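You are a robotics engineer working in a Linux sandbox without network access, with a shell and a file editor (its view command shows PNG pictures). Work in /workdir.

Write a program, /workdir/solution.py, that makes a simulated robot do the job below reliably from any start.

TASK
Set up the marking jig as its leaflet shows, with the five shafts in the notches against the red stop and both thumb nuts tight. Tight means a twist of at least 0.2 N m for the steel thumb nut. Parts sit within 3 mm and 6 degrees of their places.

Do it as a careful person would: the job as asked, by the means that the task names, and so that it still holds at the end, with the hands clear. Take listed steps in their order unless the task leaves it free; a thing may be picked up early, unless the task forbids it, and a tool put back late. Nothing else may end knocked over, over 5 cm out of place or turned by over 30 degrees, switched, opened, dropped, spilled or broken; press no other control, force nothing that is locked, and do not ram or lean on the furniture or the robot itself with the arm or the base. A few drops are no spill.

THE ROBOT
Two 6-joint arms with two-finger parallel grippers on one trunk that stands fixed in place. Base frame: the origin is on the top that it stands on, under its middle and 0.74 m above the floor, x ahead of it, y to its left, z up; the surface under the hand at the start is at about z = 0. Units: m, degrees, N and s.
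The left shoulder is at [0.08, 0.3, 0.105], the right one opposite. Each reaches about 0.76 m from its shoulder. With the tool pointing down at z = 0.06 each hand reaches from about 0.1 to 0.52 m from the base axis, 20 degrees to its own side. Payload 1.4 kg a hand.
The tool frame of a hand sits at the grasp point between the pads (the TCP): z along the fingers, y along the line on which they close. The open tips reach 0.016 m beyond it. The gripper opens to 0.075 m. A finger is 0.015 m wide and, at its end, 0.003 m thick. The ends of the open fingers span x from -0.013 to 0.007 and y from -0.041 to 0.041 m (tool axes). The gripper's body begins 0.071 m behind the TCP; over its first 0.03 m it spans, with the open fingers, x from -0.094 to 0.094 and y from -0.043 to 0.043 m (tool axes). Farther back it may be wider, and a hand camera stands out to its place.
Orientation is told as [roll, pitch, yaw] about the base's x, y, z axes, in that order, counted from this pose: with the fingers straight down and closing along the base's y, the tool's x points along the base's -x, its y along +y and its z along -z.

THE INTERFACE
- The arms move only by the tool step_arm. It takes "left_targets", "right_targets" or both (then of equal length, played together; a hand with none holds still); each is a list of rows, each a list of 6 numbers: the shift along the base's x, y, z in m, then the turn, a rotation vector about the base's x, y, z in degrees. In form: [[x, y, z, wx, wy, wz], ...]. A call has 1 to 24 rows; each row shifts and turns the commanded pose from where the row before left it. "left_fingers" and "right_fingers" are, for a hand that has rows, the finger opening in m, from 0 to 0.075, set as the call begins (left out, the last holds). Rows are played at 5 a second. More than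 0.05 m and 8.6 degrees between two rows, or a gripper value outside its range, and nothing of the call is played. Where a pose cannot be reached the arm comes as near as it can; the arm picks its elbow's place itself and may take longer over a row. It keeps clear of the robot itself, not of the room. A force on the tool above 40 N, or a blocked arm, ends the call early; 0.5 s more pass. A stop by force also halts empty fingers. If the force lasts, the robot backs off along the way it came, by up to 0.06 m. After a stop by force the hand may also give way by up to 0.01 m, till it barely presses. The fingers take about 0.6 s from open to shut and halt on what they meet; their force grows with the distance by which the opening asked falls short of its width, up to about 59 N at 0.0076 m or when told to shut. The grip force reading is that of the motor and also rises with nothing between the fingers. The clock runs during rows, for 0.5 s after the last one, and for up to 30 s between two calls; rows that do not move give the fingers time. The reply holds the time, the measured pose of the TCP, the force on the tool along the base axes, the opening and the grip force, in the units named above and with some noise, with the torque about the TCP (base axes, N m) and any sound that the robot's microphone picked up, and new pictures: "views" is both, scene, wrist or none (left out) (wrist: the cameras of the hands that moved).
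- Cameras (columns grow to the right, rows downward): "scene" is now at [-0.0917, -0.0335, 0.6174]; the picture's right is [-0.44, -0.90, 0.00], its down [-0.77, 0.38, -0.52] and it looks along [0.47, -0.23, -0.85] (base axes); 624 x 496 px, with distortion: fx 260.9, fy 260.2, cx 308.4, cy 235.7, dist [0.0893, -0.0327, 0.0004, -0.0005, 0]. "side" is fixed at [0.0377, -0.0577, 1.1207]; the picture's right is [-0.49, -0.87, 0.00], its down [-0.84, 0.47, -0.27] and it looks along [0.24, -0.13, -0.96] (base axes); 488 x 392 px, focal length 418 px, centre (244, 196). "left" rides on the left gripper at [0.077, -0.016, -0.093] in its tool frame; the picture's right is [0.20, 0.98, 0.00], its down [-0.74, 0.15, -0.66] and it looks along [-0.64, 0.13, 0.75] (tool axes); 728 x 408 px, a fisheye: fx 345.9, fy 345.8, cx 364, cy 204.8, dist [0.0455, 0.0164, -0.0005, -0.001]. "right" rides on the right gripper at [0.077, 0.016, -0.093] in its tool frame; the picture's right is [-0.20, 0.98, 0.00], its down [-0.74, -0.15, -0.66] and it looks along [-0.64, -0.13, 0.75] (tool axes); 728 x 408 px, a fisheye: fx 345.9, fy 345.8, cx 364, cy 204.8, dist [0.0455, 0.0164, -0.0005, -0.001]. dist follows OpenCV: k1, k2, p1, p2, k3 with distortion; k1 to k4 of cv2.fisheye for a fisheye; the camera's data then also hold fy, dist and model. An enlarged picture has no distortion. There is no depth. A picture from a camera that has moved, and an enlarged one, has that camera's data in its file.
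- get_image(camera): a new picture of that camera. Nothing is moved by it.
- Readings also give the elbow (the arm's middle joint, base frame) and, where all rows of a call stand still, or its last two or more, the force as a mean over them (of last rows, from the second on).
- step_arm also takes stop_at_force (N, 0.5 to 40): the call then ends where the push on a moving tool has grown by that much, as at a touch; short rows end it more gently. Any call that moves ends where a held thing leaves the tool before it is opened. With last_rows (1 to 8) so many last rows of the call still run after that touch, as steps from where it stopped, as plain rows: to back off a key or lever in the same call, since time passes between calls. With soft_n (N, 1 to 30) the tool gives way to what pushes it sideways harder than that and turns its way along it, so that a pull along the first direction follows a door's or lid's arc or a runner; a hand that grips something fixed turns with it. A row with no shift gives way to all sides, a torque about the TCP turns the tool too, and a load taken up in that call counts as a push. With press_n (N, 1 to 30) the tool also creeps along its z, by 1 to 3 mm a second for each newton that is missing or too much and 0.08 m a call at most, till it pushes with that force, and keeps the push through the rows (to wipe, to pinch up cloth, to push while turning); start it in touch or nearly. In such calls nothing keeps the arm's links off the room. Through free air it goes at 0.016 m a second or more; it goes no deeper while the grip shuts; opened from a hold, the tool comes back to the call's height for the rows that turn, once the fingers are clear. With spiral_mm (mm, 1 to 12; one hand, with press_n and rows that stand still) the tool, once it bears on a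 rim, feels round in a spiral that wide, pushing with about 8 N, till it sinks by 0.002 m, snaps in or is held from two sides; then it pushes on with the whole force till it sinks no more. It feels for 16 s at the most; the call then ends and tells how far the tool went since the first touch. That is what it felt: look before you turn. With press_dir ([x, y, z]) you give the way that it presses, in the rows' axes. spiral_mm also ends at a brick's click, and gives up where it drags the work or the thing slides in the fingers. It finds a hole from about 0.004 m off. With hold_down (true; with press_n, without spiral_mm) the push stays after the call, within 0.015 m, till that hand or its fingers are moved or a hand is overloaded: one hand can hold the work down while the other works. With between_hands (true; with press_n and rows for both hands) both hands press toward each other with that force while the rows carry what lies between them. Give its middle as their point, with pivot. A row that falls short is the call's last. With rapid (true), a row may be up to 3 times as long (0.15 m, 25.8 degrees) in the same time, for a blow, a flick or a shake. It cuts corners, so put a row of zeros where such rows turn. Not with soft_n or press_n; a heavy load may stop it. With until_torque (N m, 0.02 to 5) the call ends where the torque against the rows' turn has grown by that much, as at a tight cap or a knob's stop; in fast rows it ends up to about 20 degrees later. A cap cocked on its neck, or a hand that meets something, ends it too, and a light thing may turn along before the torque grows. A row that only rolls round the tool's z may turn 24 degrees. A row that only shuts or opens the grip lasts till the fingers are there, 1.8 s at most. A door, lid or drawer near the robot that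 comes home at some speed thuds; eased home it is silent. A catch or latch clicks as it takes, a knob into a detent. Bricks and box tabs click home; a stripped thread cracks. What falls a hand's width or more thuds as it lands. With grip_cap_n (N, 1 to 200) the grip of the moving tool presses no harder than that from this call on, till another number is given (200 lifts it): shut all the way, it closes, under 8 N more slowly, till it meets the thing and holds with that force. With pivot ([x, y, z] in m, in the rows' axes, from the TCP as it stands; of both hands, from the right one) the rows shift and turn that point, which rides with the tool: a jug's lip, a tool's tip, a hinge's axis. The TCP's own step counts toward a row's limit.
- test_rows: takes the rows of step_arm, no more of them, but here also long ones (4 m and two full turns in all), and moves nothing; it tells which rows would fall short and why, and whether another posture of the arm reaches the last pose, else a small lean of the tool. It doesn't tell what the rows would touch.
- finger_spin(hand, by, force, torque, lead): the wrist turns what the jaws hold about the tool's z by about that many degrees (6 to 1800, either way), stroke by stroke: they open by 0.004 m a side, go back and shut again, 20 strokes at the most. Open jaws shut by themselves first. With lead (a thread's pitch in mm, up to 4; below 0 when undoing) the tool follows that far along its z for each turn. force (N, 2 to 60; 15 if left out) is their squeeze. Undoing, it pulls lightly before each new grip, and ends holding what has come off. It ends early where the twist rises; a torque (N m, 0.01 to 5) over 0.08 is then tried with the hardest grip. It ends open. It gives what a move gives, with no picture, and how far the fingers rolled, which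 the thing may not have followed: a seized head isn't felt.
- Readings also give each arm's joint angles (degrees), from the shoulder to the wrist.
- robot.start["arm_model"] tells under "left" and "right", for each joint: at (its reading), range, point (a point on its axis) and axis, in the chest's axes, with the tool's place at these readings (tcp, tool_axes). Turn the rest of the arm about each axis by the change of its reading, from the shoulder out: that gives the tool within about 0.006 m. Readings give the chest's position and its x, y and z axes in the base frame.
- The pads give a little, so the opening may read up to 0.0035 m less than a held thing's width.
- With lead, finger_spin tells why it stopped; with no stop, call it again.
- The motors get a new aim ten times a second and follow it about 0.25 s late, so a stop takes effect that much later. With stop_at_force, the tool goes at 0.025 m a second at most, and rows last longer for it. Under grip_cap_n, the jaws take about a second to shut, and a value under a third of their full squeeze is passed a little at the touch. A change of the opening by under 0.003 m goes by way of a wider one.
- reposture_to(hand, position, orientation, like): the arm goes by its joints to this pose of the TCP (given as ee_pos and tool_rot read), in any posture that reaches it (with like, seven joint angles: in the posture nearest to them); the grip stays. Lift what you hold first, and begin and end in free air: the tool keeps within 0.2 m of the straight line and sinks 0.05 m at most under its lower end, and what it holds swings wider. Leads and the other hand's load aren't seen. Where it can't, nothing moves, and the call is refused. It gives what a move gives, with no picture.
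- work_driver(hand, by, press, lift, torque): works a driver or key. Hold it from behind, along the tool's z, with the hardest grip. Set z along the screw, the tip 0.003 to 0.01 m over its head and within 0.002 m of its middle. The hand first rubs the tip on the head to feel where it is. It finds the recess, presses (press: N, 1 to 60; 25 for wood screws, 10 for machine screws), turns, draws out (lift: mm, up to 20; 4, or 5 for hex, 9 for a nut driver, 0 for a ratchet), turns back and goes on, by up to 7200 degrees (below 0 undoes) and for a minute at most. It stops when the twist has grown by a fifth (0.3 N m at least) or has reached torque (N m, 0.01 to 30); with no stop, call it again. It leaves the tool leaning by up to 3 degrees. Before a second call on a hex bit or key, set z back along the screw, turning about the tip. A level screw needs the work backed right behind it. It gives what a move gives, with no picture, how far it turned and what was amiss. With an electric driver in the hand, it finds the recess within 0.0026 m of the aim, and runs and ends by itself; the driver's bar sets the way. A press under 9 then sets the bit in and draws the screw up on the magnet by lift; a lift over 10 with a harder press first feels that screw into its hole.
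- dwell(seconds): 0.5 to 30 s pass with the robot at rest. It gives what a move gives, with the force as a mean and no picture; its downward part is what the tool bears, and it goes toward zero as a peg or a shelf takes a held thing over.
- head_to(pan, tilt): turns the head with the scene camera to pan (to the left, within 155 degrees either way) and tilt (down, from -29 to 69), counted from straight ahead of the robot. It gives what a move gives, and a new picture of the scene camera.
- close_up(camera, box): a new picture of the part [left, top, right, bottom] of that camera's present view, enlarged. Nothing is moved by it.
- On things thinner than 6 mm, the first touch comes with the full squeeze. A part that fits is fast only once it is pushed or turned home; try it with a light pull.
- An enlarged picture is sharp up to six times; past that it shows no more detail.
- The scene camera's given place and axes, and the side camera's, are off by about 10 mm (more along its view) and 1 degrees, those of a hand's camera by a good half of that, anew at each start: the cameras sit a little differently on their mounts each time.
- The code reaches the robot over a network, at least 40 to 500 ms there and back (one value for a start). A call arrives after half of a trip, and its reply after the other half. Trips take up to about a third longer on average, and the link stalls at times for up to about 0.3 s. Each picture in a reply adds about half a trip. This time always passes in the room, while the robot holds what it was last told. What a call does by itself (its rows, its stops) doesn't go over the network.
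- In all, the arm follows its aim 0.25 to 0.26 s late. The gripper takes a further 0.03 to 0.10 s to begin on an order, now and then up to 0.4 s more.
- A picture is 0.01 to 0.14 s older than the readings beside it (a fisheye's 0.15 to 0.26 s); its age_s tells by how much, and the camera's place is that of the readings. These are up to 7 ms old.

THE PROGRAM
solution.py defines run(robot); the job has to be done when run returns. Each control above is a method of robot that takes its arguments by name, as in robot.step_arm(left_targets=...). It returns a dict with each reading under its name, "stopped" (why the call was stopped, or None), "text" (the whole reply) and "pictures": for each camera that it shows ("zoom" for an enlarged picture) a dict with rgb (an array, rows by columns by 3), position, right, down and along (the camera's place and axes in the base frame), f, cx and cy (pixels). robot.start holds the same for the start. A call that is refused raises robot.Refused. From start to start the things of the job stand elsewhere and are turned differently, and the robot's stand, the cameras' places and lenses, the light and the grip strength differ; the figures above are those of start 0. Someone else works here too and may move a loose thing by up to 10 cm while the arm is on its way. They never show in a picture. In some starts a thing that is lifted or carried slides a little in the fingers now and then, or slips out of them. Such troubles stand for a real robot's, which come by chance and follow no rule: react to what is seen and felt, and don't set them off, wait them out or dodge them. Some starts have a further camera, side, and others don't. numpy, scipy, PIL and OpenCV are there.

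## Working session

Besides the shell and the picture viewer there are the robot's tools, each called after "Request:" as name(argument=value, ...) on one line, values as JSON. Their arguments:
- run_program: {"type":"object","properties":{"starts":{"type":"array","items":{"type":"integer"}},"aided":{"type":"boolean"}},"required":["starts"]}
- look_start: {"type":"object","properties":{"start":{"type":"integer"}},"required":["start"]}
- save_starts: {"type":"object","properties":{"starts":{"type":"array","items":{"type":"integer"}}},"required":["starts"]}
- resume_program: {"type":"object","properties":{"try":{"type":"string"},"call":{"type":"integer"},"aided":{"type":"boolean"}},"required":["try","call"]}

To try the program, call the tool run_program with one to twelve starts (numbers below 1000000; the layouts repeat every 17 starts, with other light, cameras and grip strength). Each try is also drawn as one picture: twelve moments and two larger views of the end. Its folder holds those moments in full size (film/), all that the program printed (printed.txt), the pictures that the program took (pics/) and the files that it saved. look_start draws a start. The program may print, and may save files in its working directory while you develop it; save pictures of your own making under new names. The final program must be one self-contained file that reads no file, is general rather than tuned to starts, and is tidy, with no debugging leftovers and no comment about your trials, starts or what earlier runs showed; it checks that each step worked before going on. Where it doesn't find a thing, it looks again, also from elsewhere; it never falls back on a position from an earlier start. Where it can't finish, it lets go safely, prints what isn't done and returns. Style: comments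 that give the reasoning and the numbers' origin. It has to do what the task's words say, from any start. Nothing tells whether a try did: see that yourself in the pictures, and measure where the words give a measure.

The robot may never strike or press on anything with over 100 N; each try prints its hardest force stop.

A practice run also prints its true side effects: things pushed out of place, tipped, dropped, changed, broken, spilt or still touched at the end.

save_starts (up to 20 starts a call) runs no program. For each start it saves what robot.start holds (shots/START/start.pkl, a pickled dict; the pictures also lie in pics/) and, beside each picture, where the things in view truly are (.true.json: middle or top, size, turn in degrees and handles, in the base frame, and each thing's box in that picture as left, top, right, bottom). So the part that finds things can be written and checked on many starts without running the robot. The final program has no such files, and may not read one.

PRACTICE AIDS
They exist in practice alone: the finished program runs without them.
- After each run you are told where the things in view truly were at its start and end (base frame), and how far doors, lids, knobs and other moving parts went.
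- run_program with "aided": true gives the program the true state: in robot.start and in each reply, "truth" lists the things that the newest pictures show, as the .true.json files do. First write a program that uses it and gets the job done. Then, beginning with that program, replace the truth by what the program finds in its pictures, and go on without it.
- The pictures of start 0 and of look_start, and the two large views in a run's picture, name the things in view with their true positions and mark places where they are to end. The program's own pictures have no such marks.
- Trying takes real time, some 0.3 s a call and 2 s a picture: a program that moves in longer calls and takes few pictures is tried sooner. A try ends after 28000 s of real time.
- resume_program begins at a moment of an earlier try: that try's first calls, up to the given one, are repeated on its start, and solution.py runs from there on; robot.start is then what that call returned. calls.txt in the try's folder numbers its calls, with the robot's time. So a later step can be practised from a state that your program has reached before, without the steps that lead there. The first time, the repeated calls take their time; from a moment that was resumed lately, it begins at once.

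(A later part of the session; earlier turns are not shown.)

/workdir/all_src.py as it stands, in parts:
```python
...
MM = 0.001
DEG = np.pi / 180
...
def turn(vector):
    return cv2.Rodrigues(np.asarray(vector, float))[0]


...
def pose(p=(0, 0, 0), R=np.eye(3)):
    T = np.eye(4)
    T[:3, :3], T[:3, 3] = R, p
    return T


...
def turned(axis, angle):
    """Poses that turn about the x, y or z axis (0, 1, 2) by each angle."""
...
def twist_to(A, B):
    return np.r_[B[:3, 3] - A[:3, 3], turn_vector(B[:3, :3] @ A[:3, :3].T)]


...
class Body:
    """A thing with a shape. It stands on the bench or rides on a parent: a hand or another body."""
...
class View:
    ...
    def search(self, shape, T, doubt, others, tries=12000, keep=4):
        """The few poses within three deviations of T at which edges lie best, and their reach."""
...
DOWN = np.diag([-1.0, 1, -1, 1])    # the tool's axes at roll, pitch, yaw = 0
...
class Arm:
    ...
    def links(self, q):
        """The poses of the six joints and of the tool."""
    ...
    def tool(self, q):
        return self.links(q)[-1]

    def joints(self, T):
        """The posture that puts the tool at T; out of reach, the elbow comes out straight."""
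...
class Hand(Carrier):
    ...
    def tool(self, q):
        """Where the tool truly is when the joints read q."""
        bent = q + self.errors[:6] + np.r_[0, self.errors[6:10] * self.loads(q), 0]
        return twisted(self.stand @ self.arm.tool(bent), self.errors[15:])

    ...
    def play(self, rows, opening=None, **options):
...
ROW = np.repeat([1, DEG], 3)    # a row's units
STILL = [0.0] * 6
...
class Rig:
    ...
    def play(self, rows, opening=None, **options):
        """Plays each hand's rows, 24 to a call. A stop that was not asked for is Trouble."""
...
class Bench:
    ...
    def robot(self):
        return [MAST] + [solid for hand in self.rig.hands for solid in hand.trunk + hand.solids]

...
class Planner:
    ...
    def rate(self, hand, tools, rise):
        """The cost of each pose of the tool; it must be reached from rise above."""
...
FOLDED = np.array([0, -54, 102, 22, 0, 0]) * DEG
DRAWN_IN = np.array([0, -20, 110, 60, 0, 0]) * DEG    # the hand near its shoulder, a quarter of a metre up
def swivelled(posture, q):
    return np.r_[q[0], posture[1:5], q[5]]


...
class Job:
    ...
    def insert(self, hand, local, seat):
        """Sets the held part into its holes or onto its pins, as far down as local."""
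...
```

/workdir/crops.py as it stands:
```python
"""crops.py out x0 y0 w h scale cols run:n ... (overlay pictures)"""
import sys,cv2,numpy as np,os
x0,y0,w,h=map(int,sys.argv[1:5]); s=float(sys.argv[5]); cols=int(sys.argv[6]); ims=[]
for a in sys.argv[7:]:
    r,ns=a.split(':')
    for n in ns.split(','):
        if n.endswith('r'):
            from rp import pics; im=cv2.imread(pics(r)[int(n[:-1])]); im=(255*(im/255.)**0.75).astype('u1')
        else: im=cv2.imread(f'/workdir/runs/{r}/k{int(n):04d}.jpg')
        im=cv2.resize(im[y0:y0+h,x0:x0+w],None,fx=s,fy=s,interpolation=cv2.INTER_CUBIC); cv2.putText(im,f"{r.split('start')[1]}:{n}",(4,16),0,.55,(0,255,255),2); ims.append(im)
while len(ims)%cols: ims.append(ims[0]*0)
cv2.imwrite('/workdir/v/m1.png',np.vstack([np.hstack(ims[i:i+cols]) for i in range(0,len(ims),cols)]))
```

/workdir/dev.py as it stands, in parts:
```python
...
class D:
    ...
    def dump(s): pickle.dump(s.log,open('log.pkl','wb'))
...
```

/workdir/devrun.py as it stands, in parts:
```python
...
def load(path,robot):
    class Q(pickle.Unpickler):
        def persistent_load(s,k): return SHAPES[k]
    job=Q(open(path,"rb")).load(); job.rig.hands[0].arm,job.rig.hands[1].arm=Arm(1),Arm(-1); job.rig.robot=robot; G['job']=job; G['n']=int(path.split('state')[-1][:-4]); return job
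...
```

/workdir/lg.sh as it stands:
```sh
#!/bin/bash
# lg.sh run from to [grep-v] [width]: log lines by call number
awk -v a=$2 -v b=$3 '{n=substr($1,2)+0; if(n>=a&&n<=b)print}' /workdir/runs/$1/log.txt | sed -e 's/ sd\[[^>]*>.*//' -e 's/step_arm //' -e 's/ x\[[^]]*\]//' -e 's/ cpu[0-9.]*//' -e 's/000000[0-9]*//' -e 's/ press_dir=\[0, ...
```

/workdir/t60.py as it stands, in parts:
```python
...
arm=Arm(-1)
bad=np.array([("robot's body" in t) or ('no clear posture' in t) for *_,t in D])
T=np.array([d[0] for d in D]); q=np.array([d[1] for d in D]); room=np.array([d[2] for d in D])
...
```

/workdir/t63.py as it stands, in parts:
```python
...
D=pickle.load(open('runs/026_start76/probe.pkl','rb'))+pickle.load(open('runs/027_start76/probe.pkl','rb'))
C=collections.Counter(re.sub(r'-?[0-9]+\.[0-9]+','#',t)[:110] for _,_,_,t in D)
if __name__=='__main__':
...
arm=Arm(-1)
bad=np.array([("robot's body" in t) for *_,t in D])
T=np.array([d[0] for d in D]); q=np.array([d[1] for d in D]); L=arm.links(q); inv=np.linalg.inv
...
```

```bash
cd /workdir && grep -E 'LEG|TROUBLE' runs/024_start74/log.txt | cut -c1-200; grep -E 'LEG|TROUBLE' runs/024_start84/log.txt | cut -c1-200 | head -24
```

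```text
[20 13s] LEG dowel left cost0.7 last=True from[372 151 21] tilt15 to[377 -108 21] tilt15 grip[1 -1 18] cpu74
[37 67s] LEG dowel left cost0.7 last=True from[372 151 21] tilt15 to[377 -108 21] tilt15 grip[1 -1 18] cpu79
[74 114s] LEG dowel left cost2.4 last=True from[429 154 21] tilt37 to[376 -198 22] tilt37 grip[4 3 16] cpu87
[96 162s] LEG stop right cost0.1 last=True from[414 -461 13] tilt1 to[376 -153 30] tilt0 grip[-1 -0 11] cpu91
[101 178s] LEG stop right cost0.1 last=True from[414 -461 13] tilt1 to[376 -153 29] tilt0 grip[-1 0 11] cpu92
[123 206s] LEG rail right cost0.6 last=True from[167 -186 12] tilt0 to[342 -154 27] tilt0 grip[-1 0 8] cpu96
[147 237s] LEG rail right cost2.6 last=True from[194 -383 11] tilt8 to[294 -153 27] tilt7 grip[-32 -0 11] cpu103
[173 272s] LEG sleeve left cost0.8 last=True from[399 192 15] tilt15 to[319 -49 31] tilt15 grip[0 3 14] cpu108
[197 314s] LEG sleeve right cost2.1 last=True from[470 79 15] tilt32 to[318 -257 31] tilt30 grip[-5 -1 13] cpu114
[202 330s] TROUBLE the sleeve is not where it was
[215 339s] LEG sleeve right cost3.0 last=True from[480 79 15] tilt35 to[318 -257 31] tilt37 grip[-6 -2 12] cpu134
[218 366s] TROUBLE the sleeve is not where it was
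[231 375s] LEG sleeve left cost3.4 last=False from[480 79 15] tilt26 to[210 10 15] tilt30 grip[-6 1 13] cpu154
[234 402s] TROUBLE the sleeve is not where it was
[246 409s] LEG sleeve left cost5.8 last=False from[477 79 15] tilt37 to[190 -50 18] tilt35 grip[-6 -0 -13] cpu174
[266 460s] TROUBLE the left hand is held up
[287 486s] LEG sleeve left cost6.5 last=False from[427 253 9] tilt4 to[190 -50 9] tilt0 grip[-9 -0 -4] cpu194
[306 530s] LEG sleeve right cost4.0 last=True from[194 -52 10] tilt44 to[317 -257 31] tilt45 grip[-9 -0 -15] cpu209
[332 588s] LEG shaft right cost0.4 last=True from[145 23 6] tilt4 to[319 -90 39] tilt0 grip[-11 -0 1] cpu215
[356 624s] LEG shaft right cost0.7 last=True from[277 96 20] tilt9 to[319 -121 39] tilt7 grip[0 12 -1] cpu222
[383 658s] LEG shaft right cost0.7 last=True from[278 128 20] tilt2 to[319 -153 39] tilt0 grip[0 11 -1] cpu228
[410 699s] LEG shaft right cost1.0 last=True from[280 160 20] tilt15 to[319 -185 39] tilt0 grip[-3 11 1] cpu234
[434 732s] LEG shaft left cost2.8 last=True from[281 243 15] tilt20 to[318 -217 39] tilt21 grip[-14 0 -2] cpu240
[443 752s] TROUBLE the fingers are 0 mm apart on the shaft
[458 763s] LEG shaft right cost2.5 last=True from[275 241 14] tilt35 to[318 -217 39] tilt30 grip[-10 3 -5] cpu243
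[487 807s] LEG shaft right cost0.5 last=True from[320 -89 39] tilt2 to[320 -89 39] tilt0 grip[-11 -0 1] cpu247
[491 812s] LEG shaft right cost0.5 last=True from[321 -121 39] tilt0 to[319 -121 39] tilt0 grip[-0 11 1] cpu249
[495 818s] LEG shaft right cost0.5 last=True from[319 -153 40] tilt0 to[319 -153 39] tilt0 grip[0 11 -1] cpu251
[499 823s] LEG shaft right cost0.5 last=True from[320 -185 40] tilt0 to[319 -185 39] tilt0 grip[-3 11 1] cpu253
[503 827s] LEG shaft right cost0.5 last=True from[319 -217 40] tilt0 to[319 -217 39] tilt0 grip[-11 3 1] cpu254
[507 832s] LEG bar right cost0.7 last=True from[437 -142 5] tilt0 to[319 -153 51] tilt0 grip[1 -0 13] cpu255
[529 860s] LEG nut left cost0.1 last=True from[436 39 23] tilt6 to[319 -50 66] tilt7 grip[1 1 13] cpu260
[674 1163s] LEG nut right cost0.5 last=True from[388 45 24] tilt3 to[317 -257 64] tilt1 grip[0 0 14] cpu288
[20 17s] LEG dowel left cost0.0 last=True from[422 377 20] tilt0 to[373 101 22] tilt0 grip[-0 1 18] cpu76
[23 61s] LEG dowel left cost0.0 last=True from[422 377 20] tilt0 to[372 101 21] tilt0 grip[-0 1 18] cpu77
[45 100s] LEG dowel left cost0.1 last=True from[478 378 20] tilt7 to[370 11 22] tilt7 grip[-1 2 18] cpu81
[70 143s] LEG stop right cost0.5 last=True from[420 -196 13] tilt15 to[372 55 30] tilt15 grip[3 0 10] cpu86
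[75 160s] LEG stop right cost0.5 last=True from[420 -196 13] tilt15 to[372 55 30] tilt15 grip[3 -0 10] cpu87
[98 206s] LEG rail left cost0.8 last=True from[158 -116 11] tilt7 to[338 56 27] tilt7 grip[2 -0 10] cpu93
[123 261s] LEG rail right cost0.2 last=True from[242 -265 11] tilt0 to[290 57 27] tilt0 grip[1 0 7] cpu98
[151 319s] LEG sleeve left cost0.3 last=True from[315 435 16] tilt1 to[316 161 31] tilt0 grip[-1 -0 15] cpu106
[177 376s] LEG sleeve left cost5.4 last=False from[297 216 9] tilt29 to[180 100 18] tilt42 grip[-11 0 12] cpu129
[194 434s] TROUBLE the left hand is held up
[218 475s] LEG sleeve right cost4.3 last=True from[184 34 9] tilt33 to[312 -47 32] tilt52 grip[-10 -0 -14] cpu162
[236 549s] TROUBLE the sleeve does not fit as it lies in the fingers
[258 581s] LEG sleeve right cost5.0 last=True from[183 -42 9] tilt42 to[312 -48 32] tilt53 grip[-10 -0 -14] cpu190
[280 655s] LEG shaft left cost0.5 last=True from[290 289 20] tilt1 to[317 120 40] tilt0 grip[-0 11 1] cpu196
[307 710s] LEG shaft left cost0.5 last=True from[290 321 20] tilt2 to[316 89 40] tilt0 grip[-0 11 1] cpu204
[331 753s] LEG shaft left cost0.5 last=True from[289 353 20] tilt1 to[315 57 39] tilt0 grip[-0 11 1] cpu211
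[353 794s] LEG shaft left cost0.3 last=True from[289 386 20] tilt0 to[314 25 39] tilt0 grip[-0 11 1] cpu217
[376 836s] LEG shaft left cost2.8 last=False from[121 193 6] tilt5 to[180 100 6] tilt7 grip[-11 0 14] cpu230
[395 878s] LEG shaft left cost0.4 last=True from[184 99 6] tilt1 to[314 -7 40] tilt0 grip[-11 0 1] cpu234
[417 916s] LEG shaft left cost0.5 last=True from[316 121 41] tilt0 to[316 121 40] tilt0 grip[-0 11 1] cpu239
[421 924s] LEG shaft left cost0.6 last=True from[315 89 40] tilt0 to[315 89 40] tilt0 grip[-0 11 1] cpu241
[425 930s] LEG shaft left cost0.6 last=True from[316 57 40] tilt0 to[315 57 40] tilt0 grip[-0 11 1] cpu243
[429 938s] LEG shaft left cost0.6 last=True from[314 24 41] tilt0 to[314 25 40] tilt0 grip[-0 11 1] cpu245
[433 944s] LEG shaft right cost0.6 last=True from[314 -7 40] tilt0 to[313 -7 40] tilt0 grip[-11 -0 1] cpu246
```

```bash
cd /workdir && ./lg.sh 024_start74 197 262 '^\[[0-9]*\] \. ' 200 | grep -v 'THINGS' | head -80; python3 crops.py 100 0 528 528 0.8 3 024_start74:199,202,218,234,250,256
```

```text
[197] orient share0 fit0.84 s0.77 n509 z1.3 off[1.4 -0.0 0.3 0.1 -0.4 0.1] ra,ra,ra,bo,pl,nu,st,sl,ba,sh,sh
[197] see rail s0.89 n324 z0.7 off[0.4 0.0 0.3 -0.0 -0.1 0.1]
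[197] see rail s0.89 n331 z0.5 off[0.1 -0.0 -0.0 0.0 0.0 0.0]
[197] see rack s0.73 n222 z0.6 off[0.2 -0.0 -0.2 -0.0 -0.0 -0.0]
[197] see sleeve s0.79 n85 z1.0 off[-0.3 0.5 0.9 0.1 0.0 0.0]
[197] SITS True 1.1
[197] SAVED leg
[197] LEG sleeve right cost2.1 last=True from[470 79 15] tilt32 to[318 -257 31] tilt30 grip[-5 -1 13]
[197] look tool[315.8 -46.7 72.1] sleeve@plate[-104.5 -5.3 32.4] z[0.001 0.000 1.000] TRUE[-104.0 -5.0 32.0] tilt0
[202] orient share0 fit0.69 s0.58 n97 z1.2 off[0.4 1.7 0.8 0.1 -0.5 -1.0] nu,bo,sl,ba
[202] see nut s0.63 n111 z1.0 off[0.5 0.7 -0.3 -0.0 0.0 -0.0]
[202] see board s0.77 n165 z1.8 off[0.6 0.2 -0.3 0.1 -0.1 -0.2]
[202] see sleeve s0.28 n82 z1.2 off[0.3 -1.1 -0.0 0.4 -0.1 0.5]
[202] TROUBLE the sleeve is not where it was
[202] RECOVER
[202] SAVED recover
[202] look tool[463.8 76.9 111.0] sleeve@plate[-233.2 144.6 16.5] z[-0.008 -0.034 0.999] TRUE[-233.0 151.0 16.0] tilt63
[204] SURVEY
[215] cand sleeve 0.60 s0.58 [480 79 15] z[0.06 -0.03 1.00]
[215] cand sleeve 0.42 s0.38 [421 418 9] z[0.14 0.99 -0.02]
[215] cand sleeve 0.41 s0.39 [421 418 9] z[0.16 0.99 -0.02]
[215] SAVED leg
[215] LEG sleeve right cost3.0 last=True from[480 79 15] tilt35 to[318 -257 31] tilt37 grip[-6 -2 12]
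[218] orient share0 fit0.72 s0.62 n80 z0.6 off[-0.4 -0.6 -0.3 0.1 -0.0 0.0] sl,bo,nu
[218] see board s0.93 n154 z0.6 off[-0.2 -0.3 -0.1 0.0 -0.0 0.0]
[218] see nut s0.57 n78 z0.8 off[-0.0 -0.1 -0.0 -0.0 -0.0 0.0]
[218] see sleeve s0.37 n103 z0.6 off[-0.5 0.1 0.1 0.2 0.2 -0.0]
[218] TROUBLE the sleeve is not where it was
[218] RECOVER
[218] SAVED recover
[218] look tool[474.2 76.5 110.5] sleeve@plate[-233.5 154.4 16.8] z[0.030 0.058 0.998] TRUE[-233.0 151.0 16.0] tilt63
[220] SURVEY
[231] SAVED leg
[231] LEG sleeve left cost3.4 last=False from[480 79 15] tilt26 to[210 10 15] tilt30 grip[-6 1 13]
[234] orient share0 fit0.67 s0.58 n119 z0.7 off[-0.3 0.1 -0.3 0.1 0.2 0.0] ba,sl,nu,bo
[234] see bar s0.73 n116 z0.8 off[0.0 -0.3 -0.4 -0.0 0.0 -0.0]
[234] see nut s0.54 n103 z0.3 off[0.0 -0.1 -0.0 0.0 -0.0 -0.0]
[234] see sleeve s0.35 n96 z2.5 off[-2.8 -0.4 -0.4 -0.5 0.5 0.3]
[234] TROUBLE the sleeve is not where it was
[234] RECOVER
[234] SAVED recover
[234] look tool[473.6 83.1 109.3] sleeve@plate[-233.4 154.3 16.9] z[0.034 0.064 0.997] TRUE[-233.0 151.0 16.0] tilt63
[235] SURVEY
[246] SAVED leg
[246] LEG sleeve left cost5.8 last=False from[477 79 15] tilt37 to[190 -50 18] tilt35 grip[-6 -0 -13]
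[249] orient share0 fit0.65 s0.59 n86 z0.7 off[0.0 0.2 -0.7 0.6 0.0 0.3] sl,nu,bo,ba
[249] see nut s0.58 n88 z1.0 off[-0.4 -0.5 -0.4 0.0 0.0 0.0]
[249] see board s0.81 n146 z1.6 off[-0.2 0.3 -0.1 0.3 -0.0 -0.0]
[249] see sleeve s0.52 n90 z1.4 off[1.0 -0.1 0.5 0.0 -0.2 0.3]
[249] look tool[462.7 79.0 102.8] sleeve@plate[-233.1 152.7 16.6] z[-0.079 0.997 0.005] TRUE[-233.0 151.0 16.0] tilt63
[251] orient share0 fit0.59 s0.49 n108 z1.0 off[-0.1 -0.4 -0.6 0.2 -0.3 0.4] nu,bo,sl,nu
[251] see nut s0.61 n126 z1.6 off[-0.4 -0.6 -0.3 0.0 -0.0 -0.0]
[251] see board s0.83 n163 z1.2 off[-0.2 -0.0 -0.3 0.1 -0.0 0.1]
[251] see sleeve s0.57 n88 z1.7 off[3.8 0.4 0.9 0.6 -6.1 2.1]
[251] PICK
[251] look tool[468.7 76.1 47.6] sleeve@plate[-233.6 156.5 17.6] z[-0.115 0.987 0.110] TRUE[-233.0 151.0 16.0] tilt63
[260] see sleeve* s0.39 n75 z3.9 off[-2.1 0.8 2.6 0.3 -3.1 0.7]
[260] see sleeve* s0.80 n84 z1.9 off[-4.4 0.0 -0.9 2.3 -21.2 -0.2]
[260] orient share0 fit0.66 s0.54 n80 z1.0 off[-0.3 0.2 -0.3 0.3 -0.3 0.1] nu,bo,nu
[260] see nut s0.65 n112 z0.6 off[-0.4 -0.2 0.0 -0.0 0.0 -0.0]
[260] see board s0.80 n162 z1.9 off[0.0 0.3 0.0 0.3 -0.1 0.0]
[260] see nut s0.31 n67 z0.6 off[0.1 -0.1 -0.1 0.0 0.0 0.1]
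[260] SET_DOWN
[260] look tool[468.7 78.0 44.6] held[-3.0 0.2 9.5] z[-0.96 0.00 0.28] sleeve@plate[-233.5 152.0 41.3] z[-0.101 0.880 0.463] TRUE[-233.0 150.0 41.0] tilt62[ WARN:0@0.012] global loadsave.cpp:275 findDecoder imread_('/workdir/runs/024_start74/k0199.jpg'): can't open/read file: check file path/integrity
Traceback (most recent call last):
  File "/workdir/crops.py", line 10, in <module>
    im=cv2.resize(im[y0:y0+h,x0:x0+w],None,fx=s,fy=s,interpolation=cv2.INTER_CUBIC); cv2.putText(im,f"{r.split('start')[1]}:{n}",(4,16),0,.55,(0,255,255),2); ims.append(im)
                  ~~^^^^^^^^^^^^^^^^^
TypeError: 'NoneType' object is not subscriptable
```

View /workdir/v/m1.png

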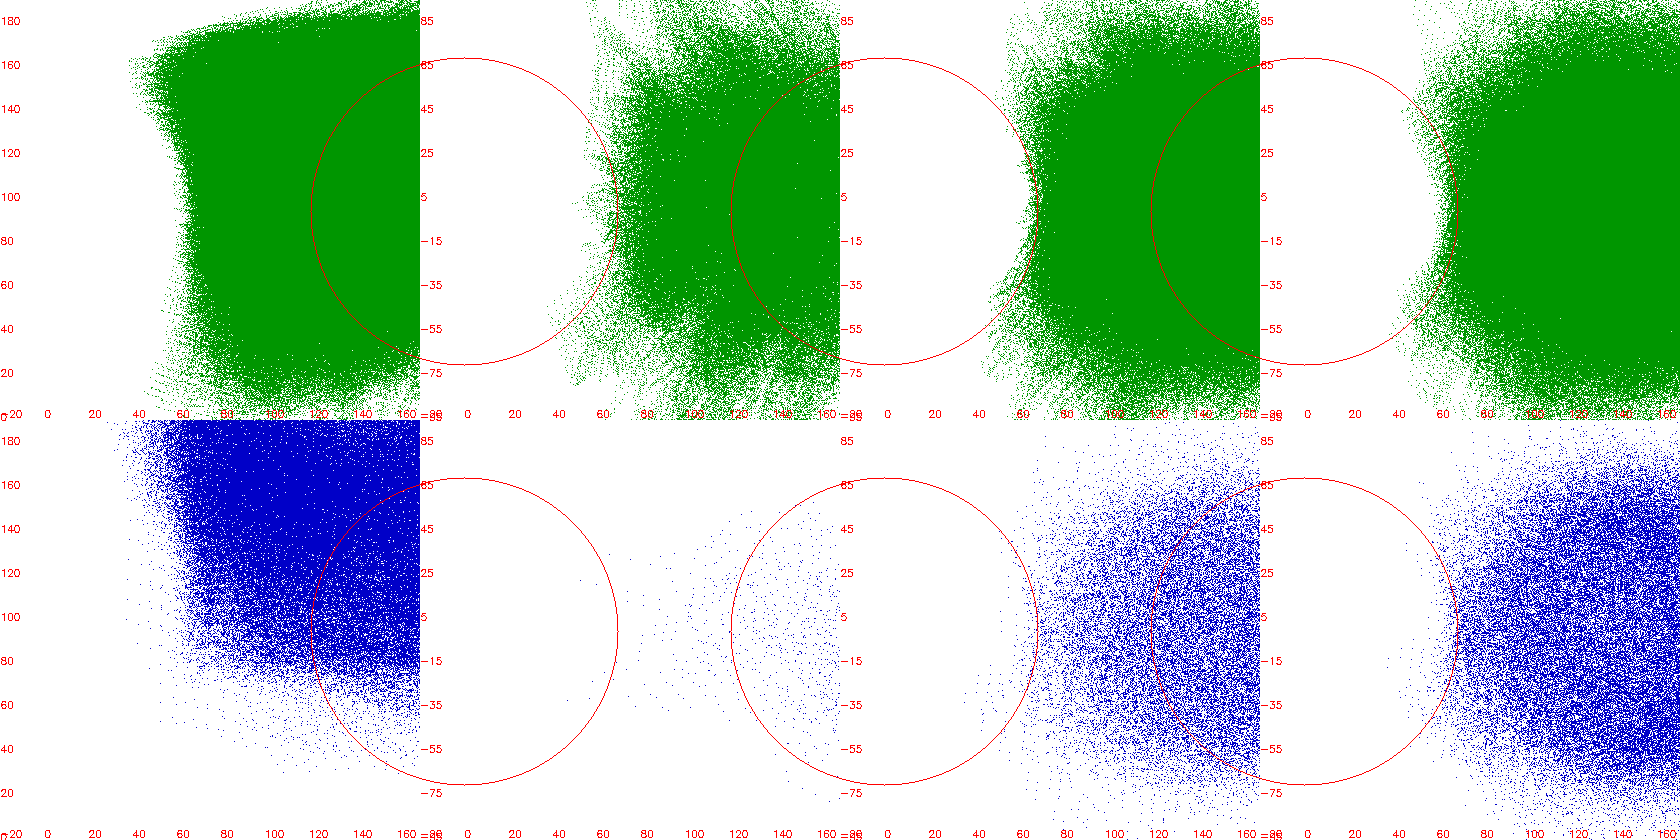

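```bash
cd /workdir && python3 crops.py 200 100 330 330 1.3 3 024_start74:202,218,234,249,251,260; ./lg.sh 024_start74 260 268 'orient\|see [a-z]* s' 170; ./lg.sh 024_start84 186 196 'orient\|see [a-z]* s' 170; ./lg.sh 024_start84 228 237 'orient\|see [a-z]* s' 170
```

```text
[260] see sleeve* s0.39 n75 z3.9 off[-2.1 0.8 2.6 0.3 -3.1 0.7]
[260] see sleeve* s0.80 n84 z1.9 off[-4.4 0.0 -0.9 2.3 -21.2 -0.2]
[260] SET_DOWN
[260] look tool[468.7 78.0 44.6] held[-3.0 0.2 9.5] z[-0.96 0.00 0.28] sleeve@plate[-233.5 152.0 41.3] z[-0.101 0.880 0.463] TRUE[-233.0 150.0 41.0] tilt62
[261] .  l24[-260.5 -111.9 74.6 89.5 20.3 -102.7] ->[209.8 -22.9 124.2][28.3 33.5 -118.5] F[0 -5 0] M[0.01 0.06 0.07] w16.9 
[262] .  l6[-24.1 -13.5 -44.6 17.0 -0.3 -10.0] ->[187.5 -35.5 80.7][14.3 46.7 -137.8] F[0 1 -1] M[-0.01 0.00 0.00] w16.5 
[263] see sleeve* s0.80 n74 z0.4 off[0.0 -0.0 -0.2 -0.0 0.1 -0.1]
[263] look tool[186.9 -48.6 77.4] held[-3.2 0.2 9.7] z[-0.96 0.00 0.27] sleeve@plate[-104.7 -132.2 69.2] z[0.364 -0.276 -0.889] TRUE[-105.0 -132.0 70.0] tilt153
[264] .  l5[-3.2 -5.3 -43.2 12.6 -1.0 -0.7] ->[185.2 -38.6 53.8][6.0 51.7 -144.6] F[-0 2 -1] M[0.01 -0.01 0.02] w16.5 
[265] .  l3[-0.5 -1.5 -17.0 5.5 -0.3 -0.2] ->[184.7 -38.1 52.7][5.4 51.9 -145.1] F[1 -1 -1] M[-0.08 0.03 0.00] w16.5 
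[266] .  l3[-0.1 -1.9 -15.5 5.0 -0.4 -0.2] ->[185.0 -38.1 52.5][5.4 51.9 -145.1] F[0 1 -1] M[-0.01 0.01 0.08] w16.5 
[266] TROUBLE the left hand is held up
[266] RECOVER
[266] SAVED recover
[267] .  l6[1.4 6.1 47.7 -15.2 1.3 0.6] ->[185.3 -31.0 97.3][20.3 42.0 -133.7] F[-0 -2 -0] M[0.00 -0.03 -0.01] w16.5 
[267] UNLOAD
[268] . f=0.0 l3 ->[185.3 -31.0 97.2][20.3 42.0 -133.7] F[-1 -2 -0] M[0.02 -0.04 -0.02] w16.5 
[186] .  l2[0.5 0.4 6.9 -0.0 -0.0 -0.1] ->[300.9 230.5 44.5][-0.8 -30.5 -82.5] F[0 0 -1] M[0.02 -0.02 0.03] w16.5 
[187] see sleeve* s0.74 n78 z0.4 off[0.1 0.2 0.1 0.4 -0.1 0.3]
[187] SET_DOWN
[187] look tool[299.0 227.5 44.3] held[-4.9 -0.0 14.8] z[0.86 -0.01 -0.51] sleeve@plate[-158.8 -22.2 34.3] z[-0.995 -0.094 0.014] TRUE[-159.0 -22.0 34.0] tilt90
[188] .  l24[-59.9 72.8 494.9 3.7 -104.2 15.6] ->[243.1 301.2 539.1][110.0 -13.9 -108.3] F[0 1 -0] M[-0.04 0.01 -0.10] w16.5 
[189] .  l24[-90.3 -247.5 -287.3 78.9 -18.9 -58.1] ->[150.2 56.0 255.6][37.9 16.6 -161.0] F[2 2 -4] M[-0.05 0.07 -0.09] w16.5 
[190] .  l12[25.9 45.7 -171.1 34.9 -15.0 3.1] ->[176.5 102.5 84.4][3.2 39.6 -175.1] F[-0 0 0] M[0.02 -0.05 -0.03] w16.5 
[191] see sleeve* s0.75 n79 z0.4 off[-0.0 -0.0 0.2 -0.1 -0.2 -0.0]
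[191] look tool[173.4 100.7 83.1] held[-4.8 -0.0 14.7] z[0.86 -0.01 -0.51] sleeve@plate[-41.2 -140.5 68.5] z[-0.013 0.314 0.949] TRUE[-41.0 -140.0 68.0] tilt161
[192] .  l5[-0.8 -1.2 -43.5 0.5 -0.4 -0.1] ->[176.5 101.0 66.9][3.2 39.6 -175.1] F[-0 0 0] M[0.03 -0.02 0.00] w16.5 
[193] .  l4[-0.2 0.5 -26.4 0.7 -0.3 -0.1] ->[176.5 101.2 66.9][3.2 39.6 -175.1] F[-0 -0 0] M[0.03 0.02 0.05] w16.5 
[194] .  l4[-0.3 -0.2 -25.3 0.5 -0.2 -0.1] ->[176.5 101.2 66.9][3.2 39.6 -175.1] F[-0 0 1] M[0.01 0.06 0.00] w16.5 
[194] TROUBLE the left hand is held up
[194] RECOVER
[194] SAVED recover
[195] .  l8[1.5 -0.6 77.7 -1.6 0.7 0.3] ->[177.3 101.2 142.1][4.7 39.3 -173.9] F[-0 -2 -1] M[0.07 0.09 -0.04] w16.5 
[195] UNLOAD
[196] . f=0.0 l3 ->[177.6 101.6 142.1][4.5 39.3 -174.0] F[-0 0 -2] M[-0.01 0.00 -0.01] w16.5 
[228] see sleeve* s0.78 n72 z1.0 off[-0.4 -0.2 -0.3 0.9 0.7 0.3]
[228] INSERT
[228] look tool[188.9 24.2 45.0] held[-3.9 0.0 16.1] z[-0.80 0.00 0.60] sleeve@plate[23.7 -136.4 34.1] z[-0.856 -0.517 0.010] TRUE[24.0 -136.0 34.0] tilt90
[229] .  r24[91.9 -70.3 68.2 -41.7 96.8 -118.6] ->[284.5 -34.5 120.0][25.4 42.1 -28.1] F[-6 -1 -2] M[0.05 -0.10 0.01] w16.4 
[230] .  r6[37.2 -14.9 8.2 -5.4 19.1 -19.2] ->[322.0 -49.4 127.2][-0.5 51.1 -66.8] F[-1 0 -0] M[0.01 -0.03 -0.01] w16.4 
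[231] see sleeve* s0.63 n72 z0.9 off[-0.2 0.2 -0.2 -0.6 -0.1 0.1]
[231] look tool[318.7 -57.0 131.5] held[-3.9 -0.1 16.5] z[-0.81 0.00 0.59] sleeve@plate[103.7 -3.3 118.3] z[0.018 0.012 -1.000] TRUE[104.0 -3.0 119.0] tilt0
[232] .  r4[-1.1 -1.2 -35.0 1.0 0.9 -0.9] ->[320.7 -50.7 94.4][-1.8 52.1 -68.9] F[0 -0 0] M[-0.04 0.02 -0.02] w16.4 
[233] see sleeve* s0.69 n71 z0.6 off[-0.1 0.0 -0.1 -0.3 -0.1 0.1]
[233] look tool[317.1 -59.0 98.5] held[-3.9 -0.1 16.6] z[-0.81 0.00 0.58] sleeve@plate[105.1 -4.9 85.4] z[0.015 -0.006 -1.000] TRUE[106.0 -5.0 86.0] tilt1
[234] .  r2[-0.5 0.8 -1.9 0.7 -0.2 0.6] ->[319.6 -50.2 91.5][-1.5 53.0 -68.1] F[-1 1 -1] M[-0.01 0.00 0.01] w16.4 
[235] .  r2[2.7 -0.8 2.5 -0.1 -0.8 -0.1] ->[322.4 -50.2 93.1][-0.7 52.9 -67.5] F[-1 0 -2] M[-0.01 -0.03 -0.04] w16.4 
[236] .  r2[-1.2 -0.7 -1.0 -0.1 0.3 -0.1] ->[322.2 -50.5 92.6][-0.7 52.9 -67.5] F[1 0 0] M[-0.02 0.03 -0.01] w16.4 
[236] TROUBLE the sleeve does not fit as it lies in the fingers
[236] RECOVER
[236] SAVED recover
[236] UNLOAD
[237] . f=0.0 r3 ->[322.0 -50.5 92.7][-0.8 52.9 -67.6] F[2 0 -0] M[0.00 0.01 -0.01] w16.4 
```

View /workdir/v/m1.png

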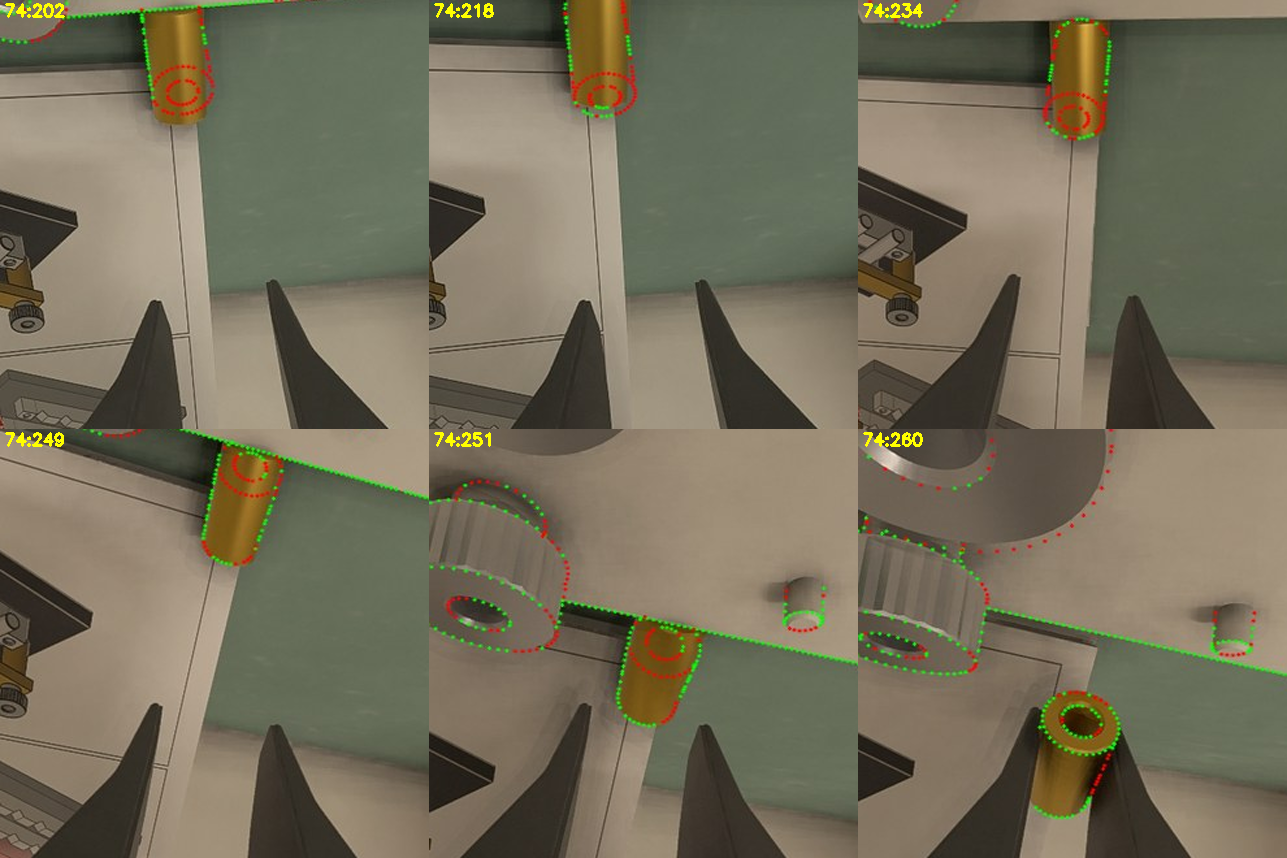

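```bash
cd /workdir && cat > solution.py <<'E'
import sys; sys.path.insert(0,'/workdir')
from lib import *
import pickle,time
def run(robot):
    rig=Rig(robot); hand=rig.hands[0]; arm=hand.arm; bench=Bench(rig)
    other=rig.hands[1]
    rig.play({other:other.rows([DRAWN_IN,FOLDED]),hand:hand.rows([DRAWN_IN])},0.03)
    rig.play({hand:[STILL]*3})
    P=Planner(bench,Body('sleeve',np.eye(4)))
    T0=arm.tool(hand.q); rng=np.random.default_rng(2); out=[]; t0=time.time()
    while len(out)<1300 and time.time()-t0<300:
        n=400
        p=np.c_[rng.uniform(-.05,.3,n),rng.uniform(-.2,.25,n),rng.uniform(.015,.09,n)]
        lean,d=rng.uniform(0,1,n)**.5*54*DEG,rng.uniform(0,2*np.pi,n)
        Ts=np.array([pose(p[i],turn(lean[i]*np.array([np.cos(d[i]),np.sin(d[i]),0])))@turned(2,rng.uniform(-np.pi,np.pi))@DOWN for i in range(n)])
        c=P.rate(hand,Ts,0.015)
        for T,cost in zip(Ts[c<np.inf],c[c<np.inf]):
            q=arm.joints(T); mid=arm.tool(swivelled(DRAWN_IN,q))
            rows=[(twist_to(a,b)/ROW).tolist() for a,b in itertools.pairwise([T0,mid,T])]
            try: t=robot.test_rows(left_targets=rows)['text']
            except robot.Refused as e: t='REF '+str(e)
            out.append((T,q,cost,t))
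    pickle.dump(out,open('probe.pkl','wb')); print(len(out))
E
```

```text
(no output)
```

Request:
run_program(starts=[84], aided=true)

```text
start 84: the program ran to its end; ended at 346 s after 685 calls; force stops 0; side effects: none; picture: runs/030_start84/film.png
truly, at the start (base frame, m): jig plate middle [0.325, 0.06, 0.033], turned -90.0 degrees; locating dowel middle [0.422, 0.382, 0.021], turned -88.0 degrees; brass sleeve middle [0.314, 0.438, 0.016], turned 4.0 degrees; notched rail middle [0.167, -0.115, 0.011], turned 167.0 degrees; brass sleeve middle [0.301, 0.219, 0.009], turned 5.0 degrees; notched rail middle [0.253, -0.262, 0.011], turned -65.0 degrees; red stop middle [0.43, -0.191, 0.014], turned 125.0 degrees; clamp bar middle [0.475, 0.023, 0.006], turned -98.0 degrees; steel shaft middle [0.289, 0.388, 0.02], turned -88.0 degrees; steel shaft middle [0.29, 0.356, 0.02], turned -88.0 degrees; steel shaft middle [0.291, 0.324, 0.02], turned -88.0 degrees; steel shaft middle [0.292, 0.292, 0.02], turned -88.0 degrees; steel shaft middle [0.125, 0.193, 0.006], turned 120.0 degrees; steel thumb nut middle [0.421, 0.289, 0.024], turned 91.0 degrees; steel thumb nut middle [0.439, 0.114, 0.01], turned 132.0 degrees; peg board middle [0.452, 0.325, 0.011], turned -88.0 degrees
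truly, at the end (base frame, m): jig plate middle [0.325, 0.06, 0.033], turned -90.0 degrees; locating dowel middle [0.422, 0.382, 0.021], turned -88.0 degrees; brass sleeve middle [0.314, 0.438, 0.016], turned 4.0 degrees; notched rail middle [0.167, -0.115, 0.011], turned 167.0 degrees; brass sleeve middle [0.301, 0.219, 0.009], turned 5.0 degrees; notched rail middle [0.253, -0.262, 0.011], turned -65.0 degrees; red stop middle [0.43, -0.191, 0.014], turned 125.0 degrees; clamp bar middle [0.475, 0.023, 0.006], turned -98.0 degrees; steel shaft middle [0.289, 0.388, 0.02], turned -88.0 degrees; steel shaft middle [0.29, 0.356, 0.02], turned -88.0 degrees; steel shaft middle [0.291, 0.324, 0.02], turned -88.0 degrees; steel shaft middle [0.292, 0.292, 0.02], turned -88.0 degrees; steel shaft middle [0.125, 0.193, 0.006], turned 120.0 degrees; steel thumb nut middle [0.421, 0.289, 0.024], turned 91.0 degrees; steel thumb nut middle [0.439, 0.114, 0.01], turned 132.0 degrees; shaft cradle middle [0.291, 0.324, 0.009], turned -88.0 degrees
683
```

```bash
cd /workdir; cat > t65.py <<'E'
from lib import *
import pickle,re
D=pickle.load(open('runs/030_start84/probe.pkl','rb'))
C=collections.Counter(re.sub(r'-?[0-9]+\.[0-9]+','#',t)[:150] for _,_,_,t in D)
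for k,v in C.most_common(20): print(v,k)
arm=Arm(1)
bad=np.array(["robot's body" in t or 'no clear' in t for *_,t in D]); T=np.array([d[0] for d in D]); q=np.array([d[1] for d in D])
def P(p,e): return pose(np.array(p)*MM,Rotation.from_euler('xyz',e,degrees=True).as_matrix())@DOWN
extra=[P([185,-38.1,52.5],[5.4,51.9,-145.1]),P([176.5,101.2,66.9],[3.2,39.6,-175.1])]
for t,txt in [(T[i],D[i][3]) for i in np.flatnonzero(bad)]+[(t,'') for t in extra]:
    qq=arm.joints(t); L=arm.links(qq); s=re.search(r'row \d: ([^;]*); short by ([0-9.]+) m and ([0-9.]+)',txt)
    print(np.round(t[:3,3]*1e3), np.round(qq/DEG), 'wrist',np.round(L[4][:3,3]*1e3),'pitch',np.round(L[3][:3,3]*1e3),'elbow',np.round(L[2][:3,3]*1e3), s and (s[1][-12:],s[2]))
E
python3 t65.py
```

```text
623 every row is in reach
23 left hand would fall short: row 1, 2 (row 1: joint 4 at its end (1 is at the shoulder); short by # m and # degrees; another posture of the arm reaches
8 left hand would fall short: row 2 (row 2: the arm would meet the robot's body; short by # m and # degrees; no clear posture reaches the last pose from
7 left hand would fall short: row 1, 2 (row 1: the arm would meet the robot's body; short by # m and # degrees; no clear posture reaches the last pose f
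7 left hand would fall short: row 2 (row 2: the arm would meet the robot's body; short by # m and # degrees; another posture of the arm reaches the last
5 left hand would fall short: row 1, 2 (row 1: the arm would meet the robot's body; short by # m and # degrees; another posture of the arm reaches the l
4 left hand would fall short: row 1 (row 1: the arm would meet the robot's body; short by # m and # degrees; another posture of the arm reaches the last
3 left hand would fall short: row 1 (row 1: joint 4 at its end (1 is at the shoulder); short by # m and # degrees; another posture of the arm reaches th
2 left hand would fall short: row 1, 2 (row 1: joint 4 at its end (1 is at the shoulder); short by # m and # degrees; no clear posture reaches the last 
1 left hand would fall short: row 1, 2 (row 1: joint 4, 6 at its end (1 is at the shoulder); short by # m and # degrees; another posture of the arm reac
[ -9. 221.  77.] [-118.  -33.  138.   77.    6.   66.] wrist [  0. 188. 245.] pitch [ -1. 185. 319.] elbow [118. 408. 328.] ("robot's body", '0.015')
[-20. 175.  29.] [-91. -26. 150.  62. -12.  99.] wrist [ 57. 165. 183.] pitch [ 57. 158. 256.] elbow [ 62. 395. 343.] ("robot's body", '0.006')
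[ -18. -140.   32.] [-105.   38.   75.   64.   29.   89.] wrist [ -57. -121.  198.] pitch [ -55. -117.  272.] elbow [ 11. 123. 312.] ("robot's body", '0.026')
[79. 51. 78.] [-98. -23. 137.  43.  33.  69.] wrist [ 31. 107. 233.] pitch [ 36. 135. 301.] elbow [ 72. 380. 349.] ("robot's body", '0.015')
[ -49. -155.   32.] [-100.   52.   51.   71.   -2.   27.] wrist [ -27. -180.  201.] pitch [ -25. -171.  274.] elbow [ 20.  77. 269.] ("robot's body", '0.247')
[ 78. 181.  73.] [-54. -11. 133.  74. -12.  31.] wrist [170. 147. 214.] pitch [182. 130. 285.] elbow [ 42. 324. 364.] ("robot's body", '0.007')
[  -2. -139.   33.] [-93.  27.  95.  36. -25. -44.] wrist [  42. -107.  196.] pitch [ 43. -78. 264.] elbow [ 54. 162. 341.] ("robot's body", '0.193')
[  22. -135.   37.] [-97.  46.  59.  79.  19.  78.] wrist [   7. -154.  207.] pitch [   6. -159.  281.] elbow [ 36.  91. 288.] ("robot's body", '0.018')
[ -32. -164.   37.] [-117.   50.   65.   64.   35.  -66.] wrist [-154. -120.  149.] pitch [-154. -120.  223.] elbow [-42. 101. 273.] ("robot's body", '0.016')
[  14. -183.   63.] [-105.   50.   50.   75.   42.   71.] wrist [ -63. -165.  216.] pitch [ -62. -159.  289.] elbow [  3.  84. 274.] ("robot's body", '0.011')
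[-23. 145.  57.] [-108.  -15.  133.   66.    5.   82.] wrist [ -1. 119. 226.] pitch [ -2. 114. 300.] elbow [ 75. 346. 360.] ("robot's body", '0.01')
[  59. -115.   36.] [-86.  32.  84.  60.   5.  76.] wrist [  86. -111.  206.] pitch [  86. -105.  280.] elbow [ 70. 142. 330.] ("robot's body", '0.173')
[  36. -102.   24.] [-112.   50.   72.   76.   36.  -57.] wrist [-103. -108.  124.] pitch [-112. -129.  195.] elbow [-23.  94. 275.] ("robot's body", '0.022')
[ 80. 124.  86.] [-109.  -24.  135.   62.   16.  -45.] wrist [  5. 136. 240.] pitch [  8. 145. 314.] elbow [ 87. 382. 347.] ("robot's body", '0.011')
[ 117. -116.   37.] [-86.  39.  71.  75.  24.  92.] wrist [  92. -131.  207.] pitch [  93. -137.  281.] elbow [ 74. 113. 309.] ("robot's body", '0.211')
[102. -76.  65.] [-98.  40.  73.  78.  24. -38.] wrist [   3. -122.  198.] pitch [   2. -134.  271.] elbow [ 35. 113. 308.] ("robot's body", '0.157')
[-50.  91.  64.] [-112.  -33.  147.   32.  -19.  -50.] wrist [ -3. 146. 220.] pitch [ 13. 184. 281.] elbow [106. 414. 327.] ("robot's body", '0.021')
[ 56. -11.  61.] [-76.  22.  98.  75. -43. -89.] wrist [144. -30. 207.] pitch [148. -49. 279.] elbow [ 89. 185. 350.] ("robot's body", '0.003')
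[ 57. 186.  66.] [-43. -20. 143.  77. -16.  70.] wrist [165. 203. 199.] pitch [184. 185. 268.] elbow [ 10. 346. 354.] ("robot's body", '0.016')
[-28. 122.  88.] [-114.  -19.  128.   62.  -14.  -50.] wrist [-20. 120. 260.] pitch [-15. 131. 333.] elbow [ 87. 361. 354.] ("robot's body", '0.022')
[104. 152.  28.] [-108.  -11.  144.   54.   21.  -41.] wrist [  5. 129. 166.] pitch [  1. 120. 239.] elbow [ 69. 328. 364.] ("robot's body", '0.008')
[ 6. 78. 73.] [-121.  -30.  145.   34.   27.   11.] wrist [-29. 151. 225.] pitch [ -9. 185. 287.] elbow [118. 397. 333.] ("robot's body", '0.004')
[ 51. -89.  84.] [-85.  27.  80.  74.   0.  89.] wrist [ 95. -89. 250.] pitch [ 95. -90. 324.] elbow [ 72. 161. 340.] ("robot's body", '0.139')
[  12. -174.   37.] [-89.  50.  53.  71. -31. -54.] wrist [  66. -183.  200.] pitch [  66. -176.  274.] elbow [ 63.  77. 273.] ("robot's body", '0.007')
[-10.  93.  21.] [-81.   1. 137.  46. -26.  51.] wrist [ 98.  74. 154.] pitch [ 98.  69. 227.] elbow [ 64. 275. 369.] ("robot's body", '0.02')
[   4. -126.   74.] [-97.  45.  54.  78.  -7. -26.] wrist [   1. -156.  243.] pitch [   2. -152.  317.] elbow [ 34.  97. 293.] ("robot's body", '0.189')
[-35.  71.  87.] [-115.  -15.  126.   54.  -10.  -67.] wrist [-33. 101. 257.] pitch [-25. 118. 328.] elbow [ 81. 345. 360.] ("robot's body", '0.014')
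[ 82. 135.  27.] [-104.  -21.  146.   61.    8. -114.] wrist [ 22. 152. 187.] pitch [ 20. 144. 261.] elbow [ 78. 372. 351.] ('he shoulder)', '0.287')
[  87. -149.   70.] [-106.   51.   66.   74.   49.  -64.] wrist [ -68. -138.  144.] pitch [ -72. -151.  217.] elbow [ -3.  85. 273.] ("robot's body", '0.012')
[131. 198.  47.] [-90. -13. 141.  68.  13. -51.] wrist [ 60. 130. 189.] pitch [ 60. 111. 260.] elbow [ 60. 341. 362.] ("robot's body", '0.005')
[ 109. -186.   73.] [-101.   51.   61.   72.   42.  -92.] wrist [ -33. -161.  166.] pitch [ -34. -165.  239.] elbow [ 16.  80. 272.] ('he shoulder)', '0.277')
[209. 197.  64.] [-83.  -9. 146.  64.  38. -79.] wrist [ 79. 138. 159.] pitch [ 82. 112. 229.] elbow [ 57. 323. 365.] ("robot's body", '0.007')
[ 53. 140.  40.] [-86. -11. 134.  70.   9. 102.] wrist [ 72. 111. 208.] pitch [ 73.  94. 280.] elbow [ 58. 331. 364.] ("robot's body", '0.174')
[185. -38.  52.] [-92.  50.  76.  87.  43. -43.] wrist [  47. -115.  120.] pitch [  46. -155.  182.] elbow [ 53.  79. 276.] None
[176. 101.  67.] [-97.  -6. 140.  51.  39. -78.] wrist [ 36.  99. 167.] pitch [ 36.  92. 240.] elbow [ 61. 308. 368.] None
```

```bash
cd /workdir && cat >> t65.py <<'E'
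print('----')
bad=np.array(["row 2: the arm would" in t or 'no clear' in t or ('row 1, 2' in t and "robot's body" in t) for *_,t in D])
for a in range(-130,-30,10):
    m=(q[:,0]/DEG>=a)&(q[:,0]/DEG<a+10); print(a,m.sum(),bad[m].sum())
E
python3 t65.py | sed -n '/----/,$p'; cat > t66.py <<'E'
"""swivels used in legs of past runs"""
from rp import *
import sys
for d in sorted(glob.glob('runs/02[04]_start*')):
    out=[]
    for l in open(d+'/log.txt'):
        m=re.search(r'\. step_arm .* ([lr])\d+\[.*->\[([^]]*)\]\[([^]]*)\]',l)
        if m:
            p=np.array(m[2].split(),float)*MM; e=np.array(m[3].split(),float); s=1 if m[1]=='l' else -1
            if p[2]<.09:
                q=Arm(s).joints(pose(p,Rotation.from_euler('xyz',e,degrees=True).as_matrix())@DOWN); out.append(-s*q[0]/DEG)
    out=np.array(out); print(d[5:],np.round(out.max()),(out>80).sum(),end=' | ')
E
python3 t66.py
```

```text
----
-130 12 0
-120 10 4
-110 14 8
-100 21 7
-90 73 7
-80 109 1
-70 107 0
-60 117 1
-50 60 1
-40 52 0
020_start52 83.0 9 | 020_start55 82.0 6 | 020_start56 80.0 6 | 020_start57 72.0 0 | 020_start58 86.0 5 | 020_start59 65.0 0 | 020_start60 76.0 0 | 020_start61 109.0 13 | 020_start62 81.0 7 | 020_start63 79.0 0 | 020_start64 82.0 6 | 020_start65 81.0 7 | 024_start68 78.0 0 | 024_start70 55.0 0 | 024_start71 84.0 5 | 024_start72 86.0 59 | 024_start74 92.0 4 | 024_start76 73.0 0 | 024_start77 76.0 0 | 024_start78 91.0 28 | 024_start79 82.0 12 | 024_start82 80.0 0 | 024_start83 75.0 0 | 024_start84 97.0 4 | 
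```

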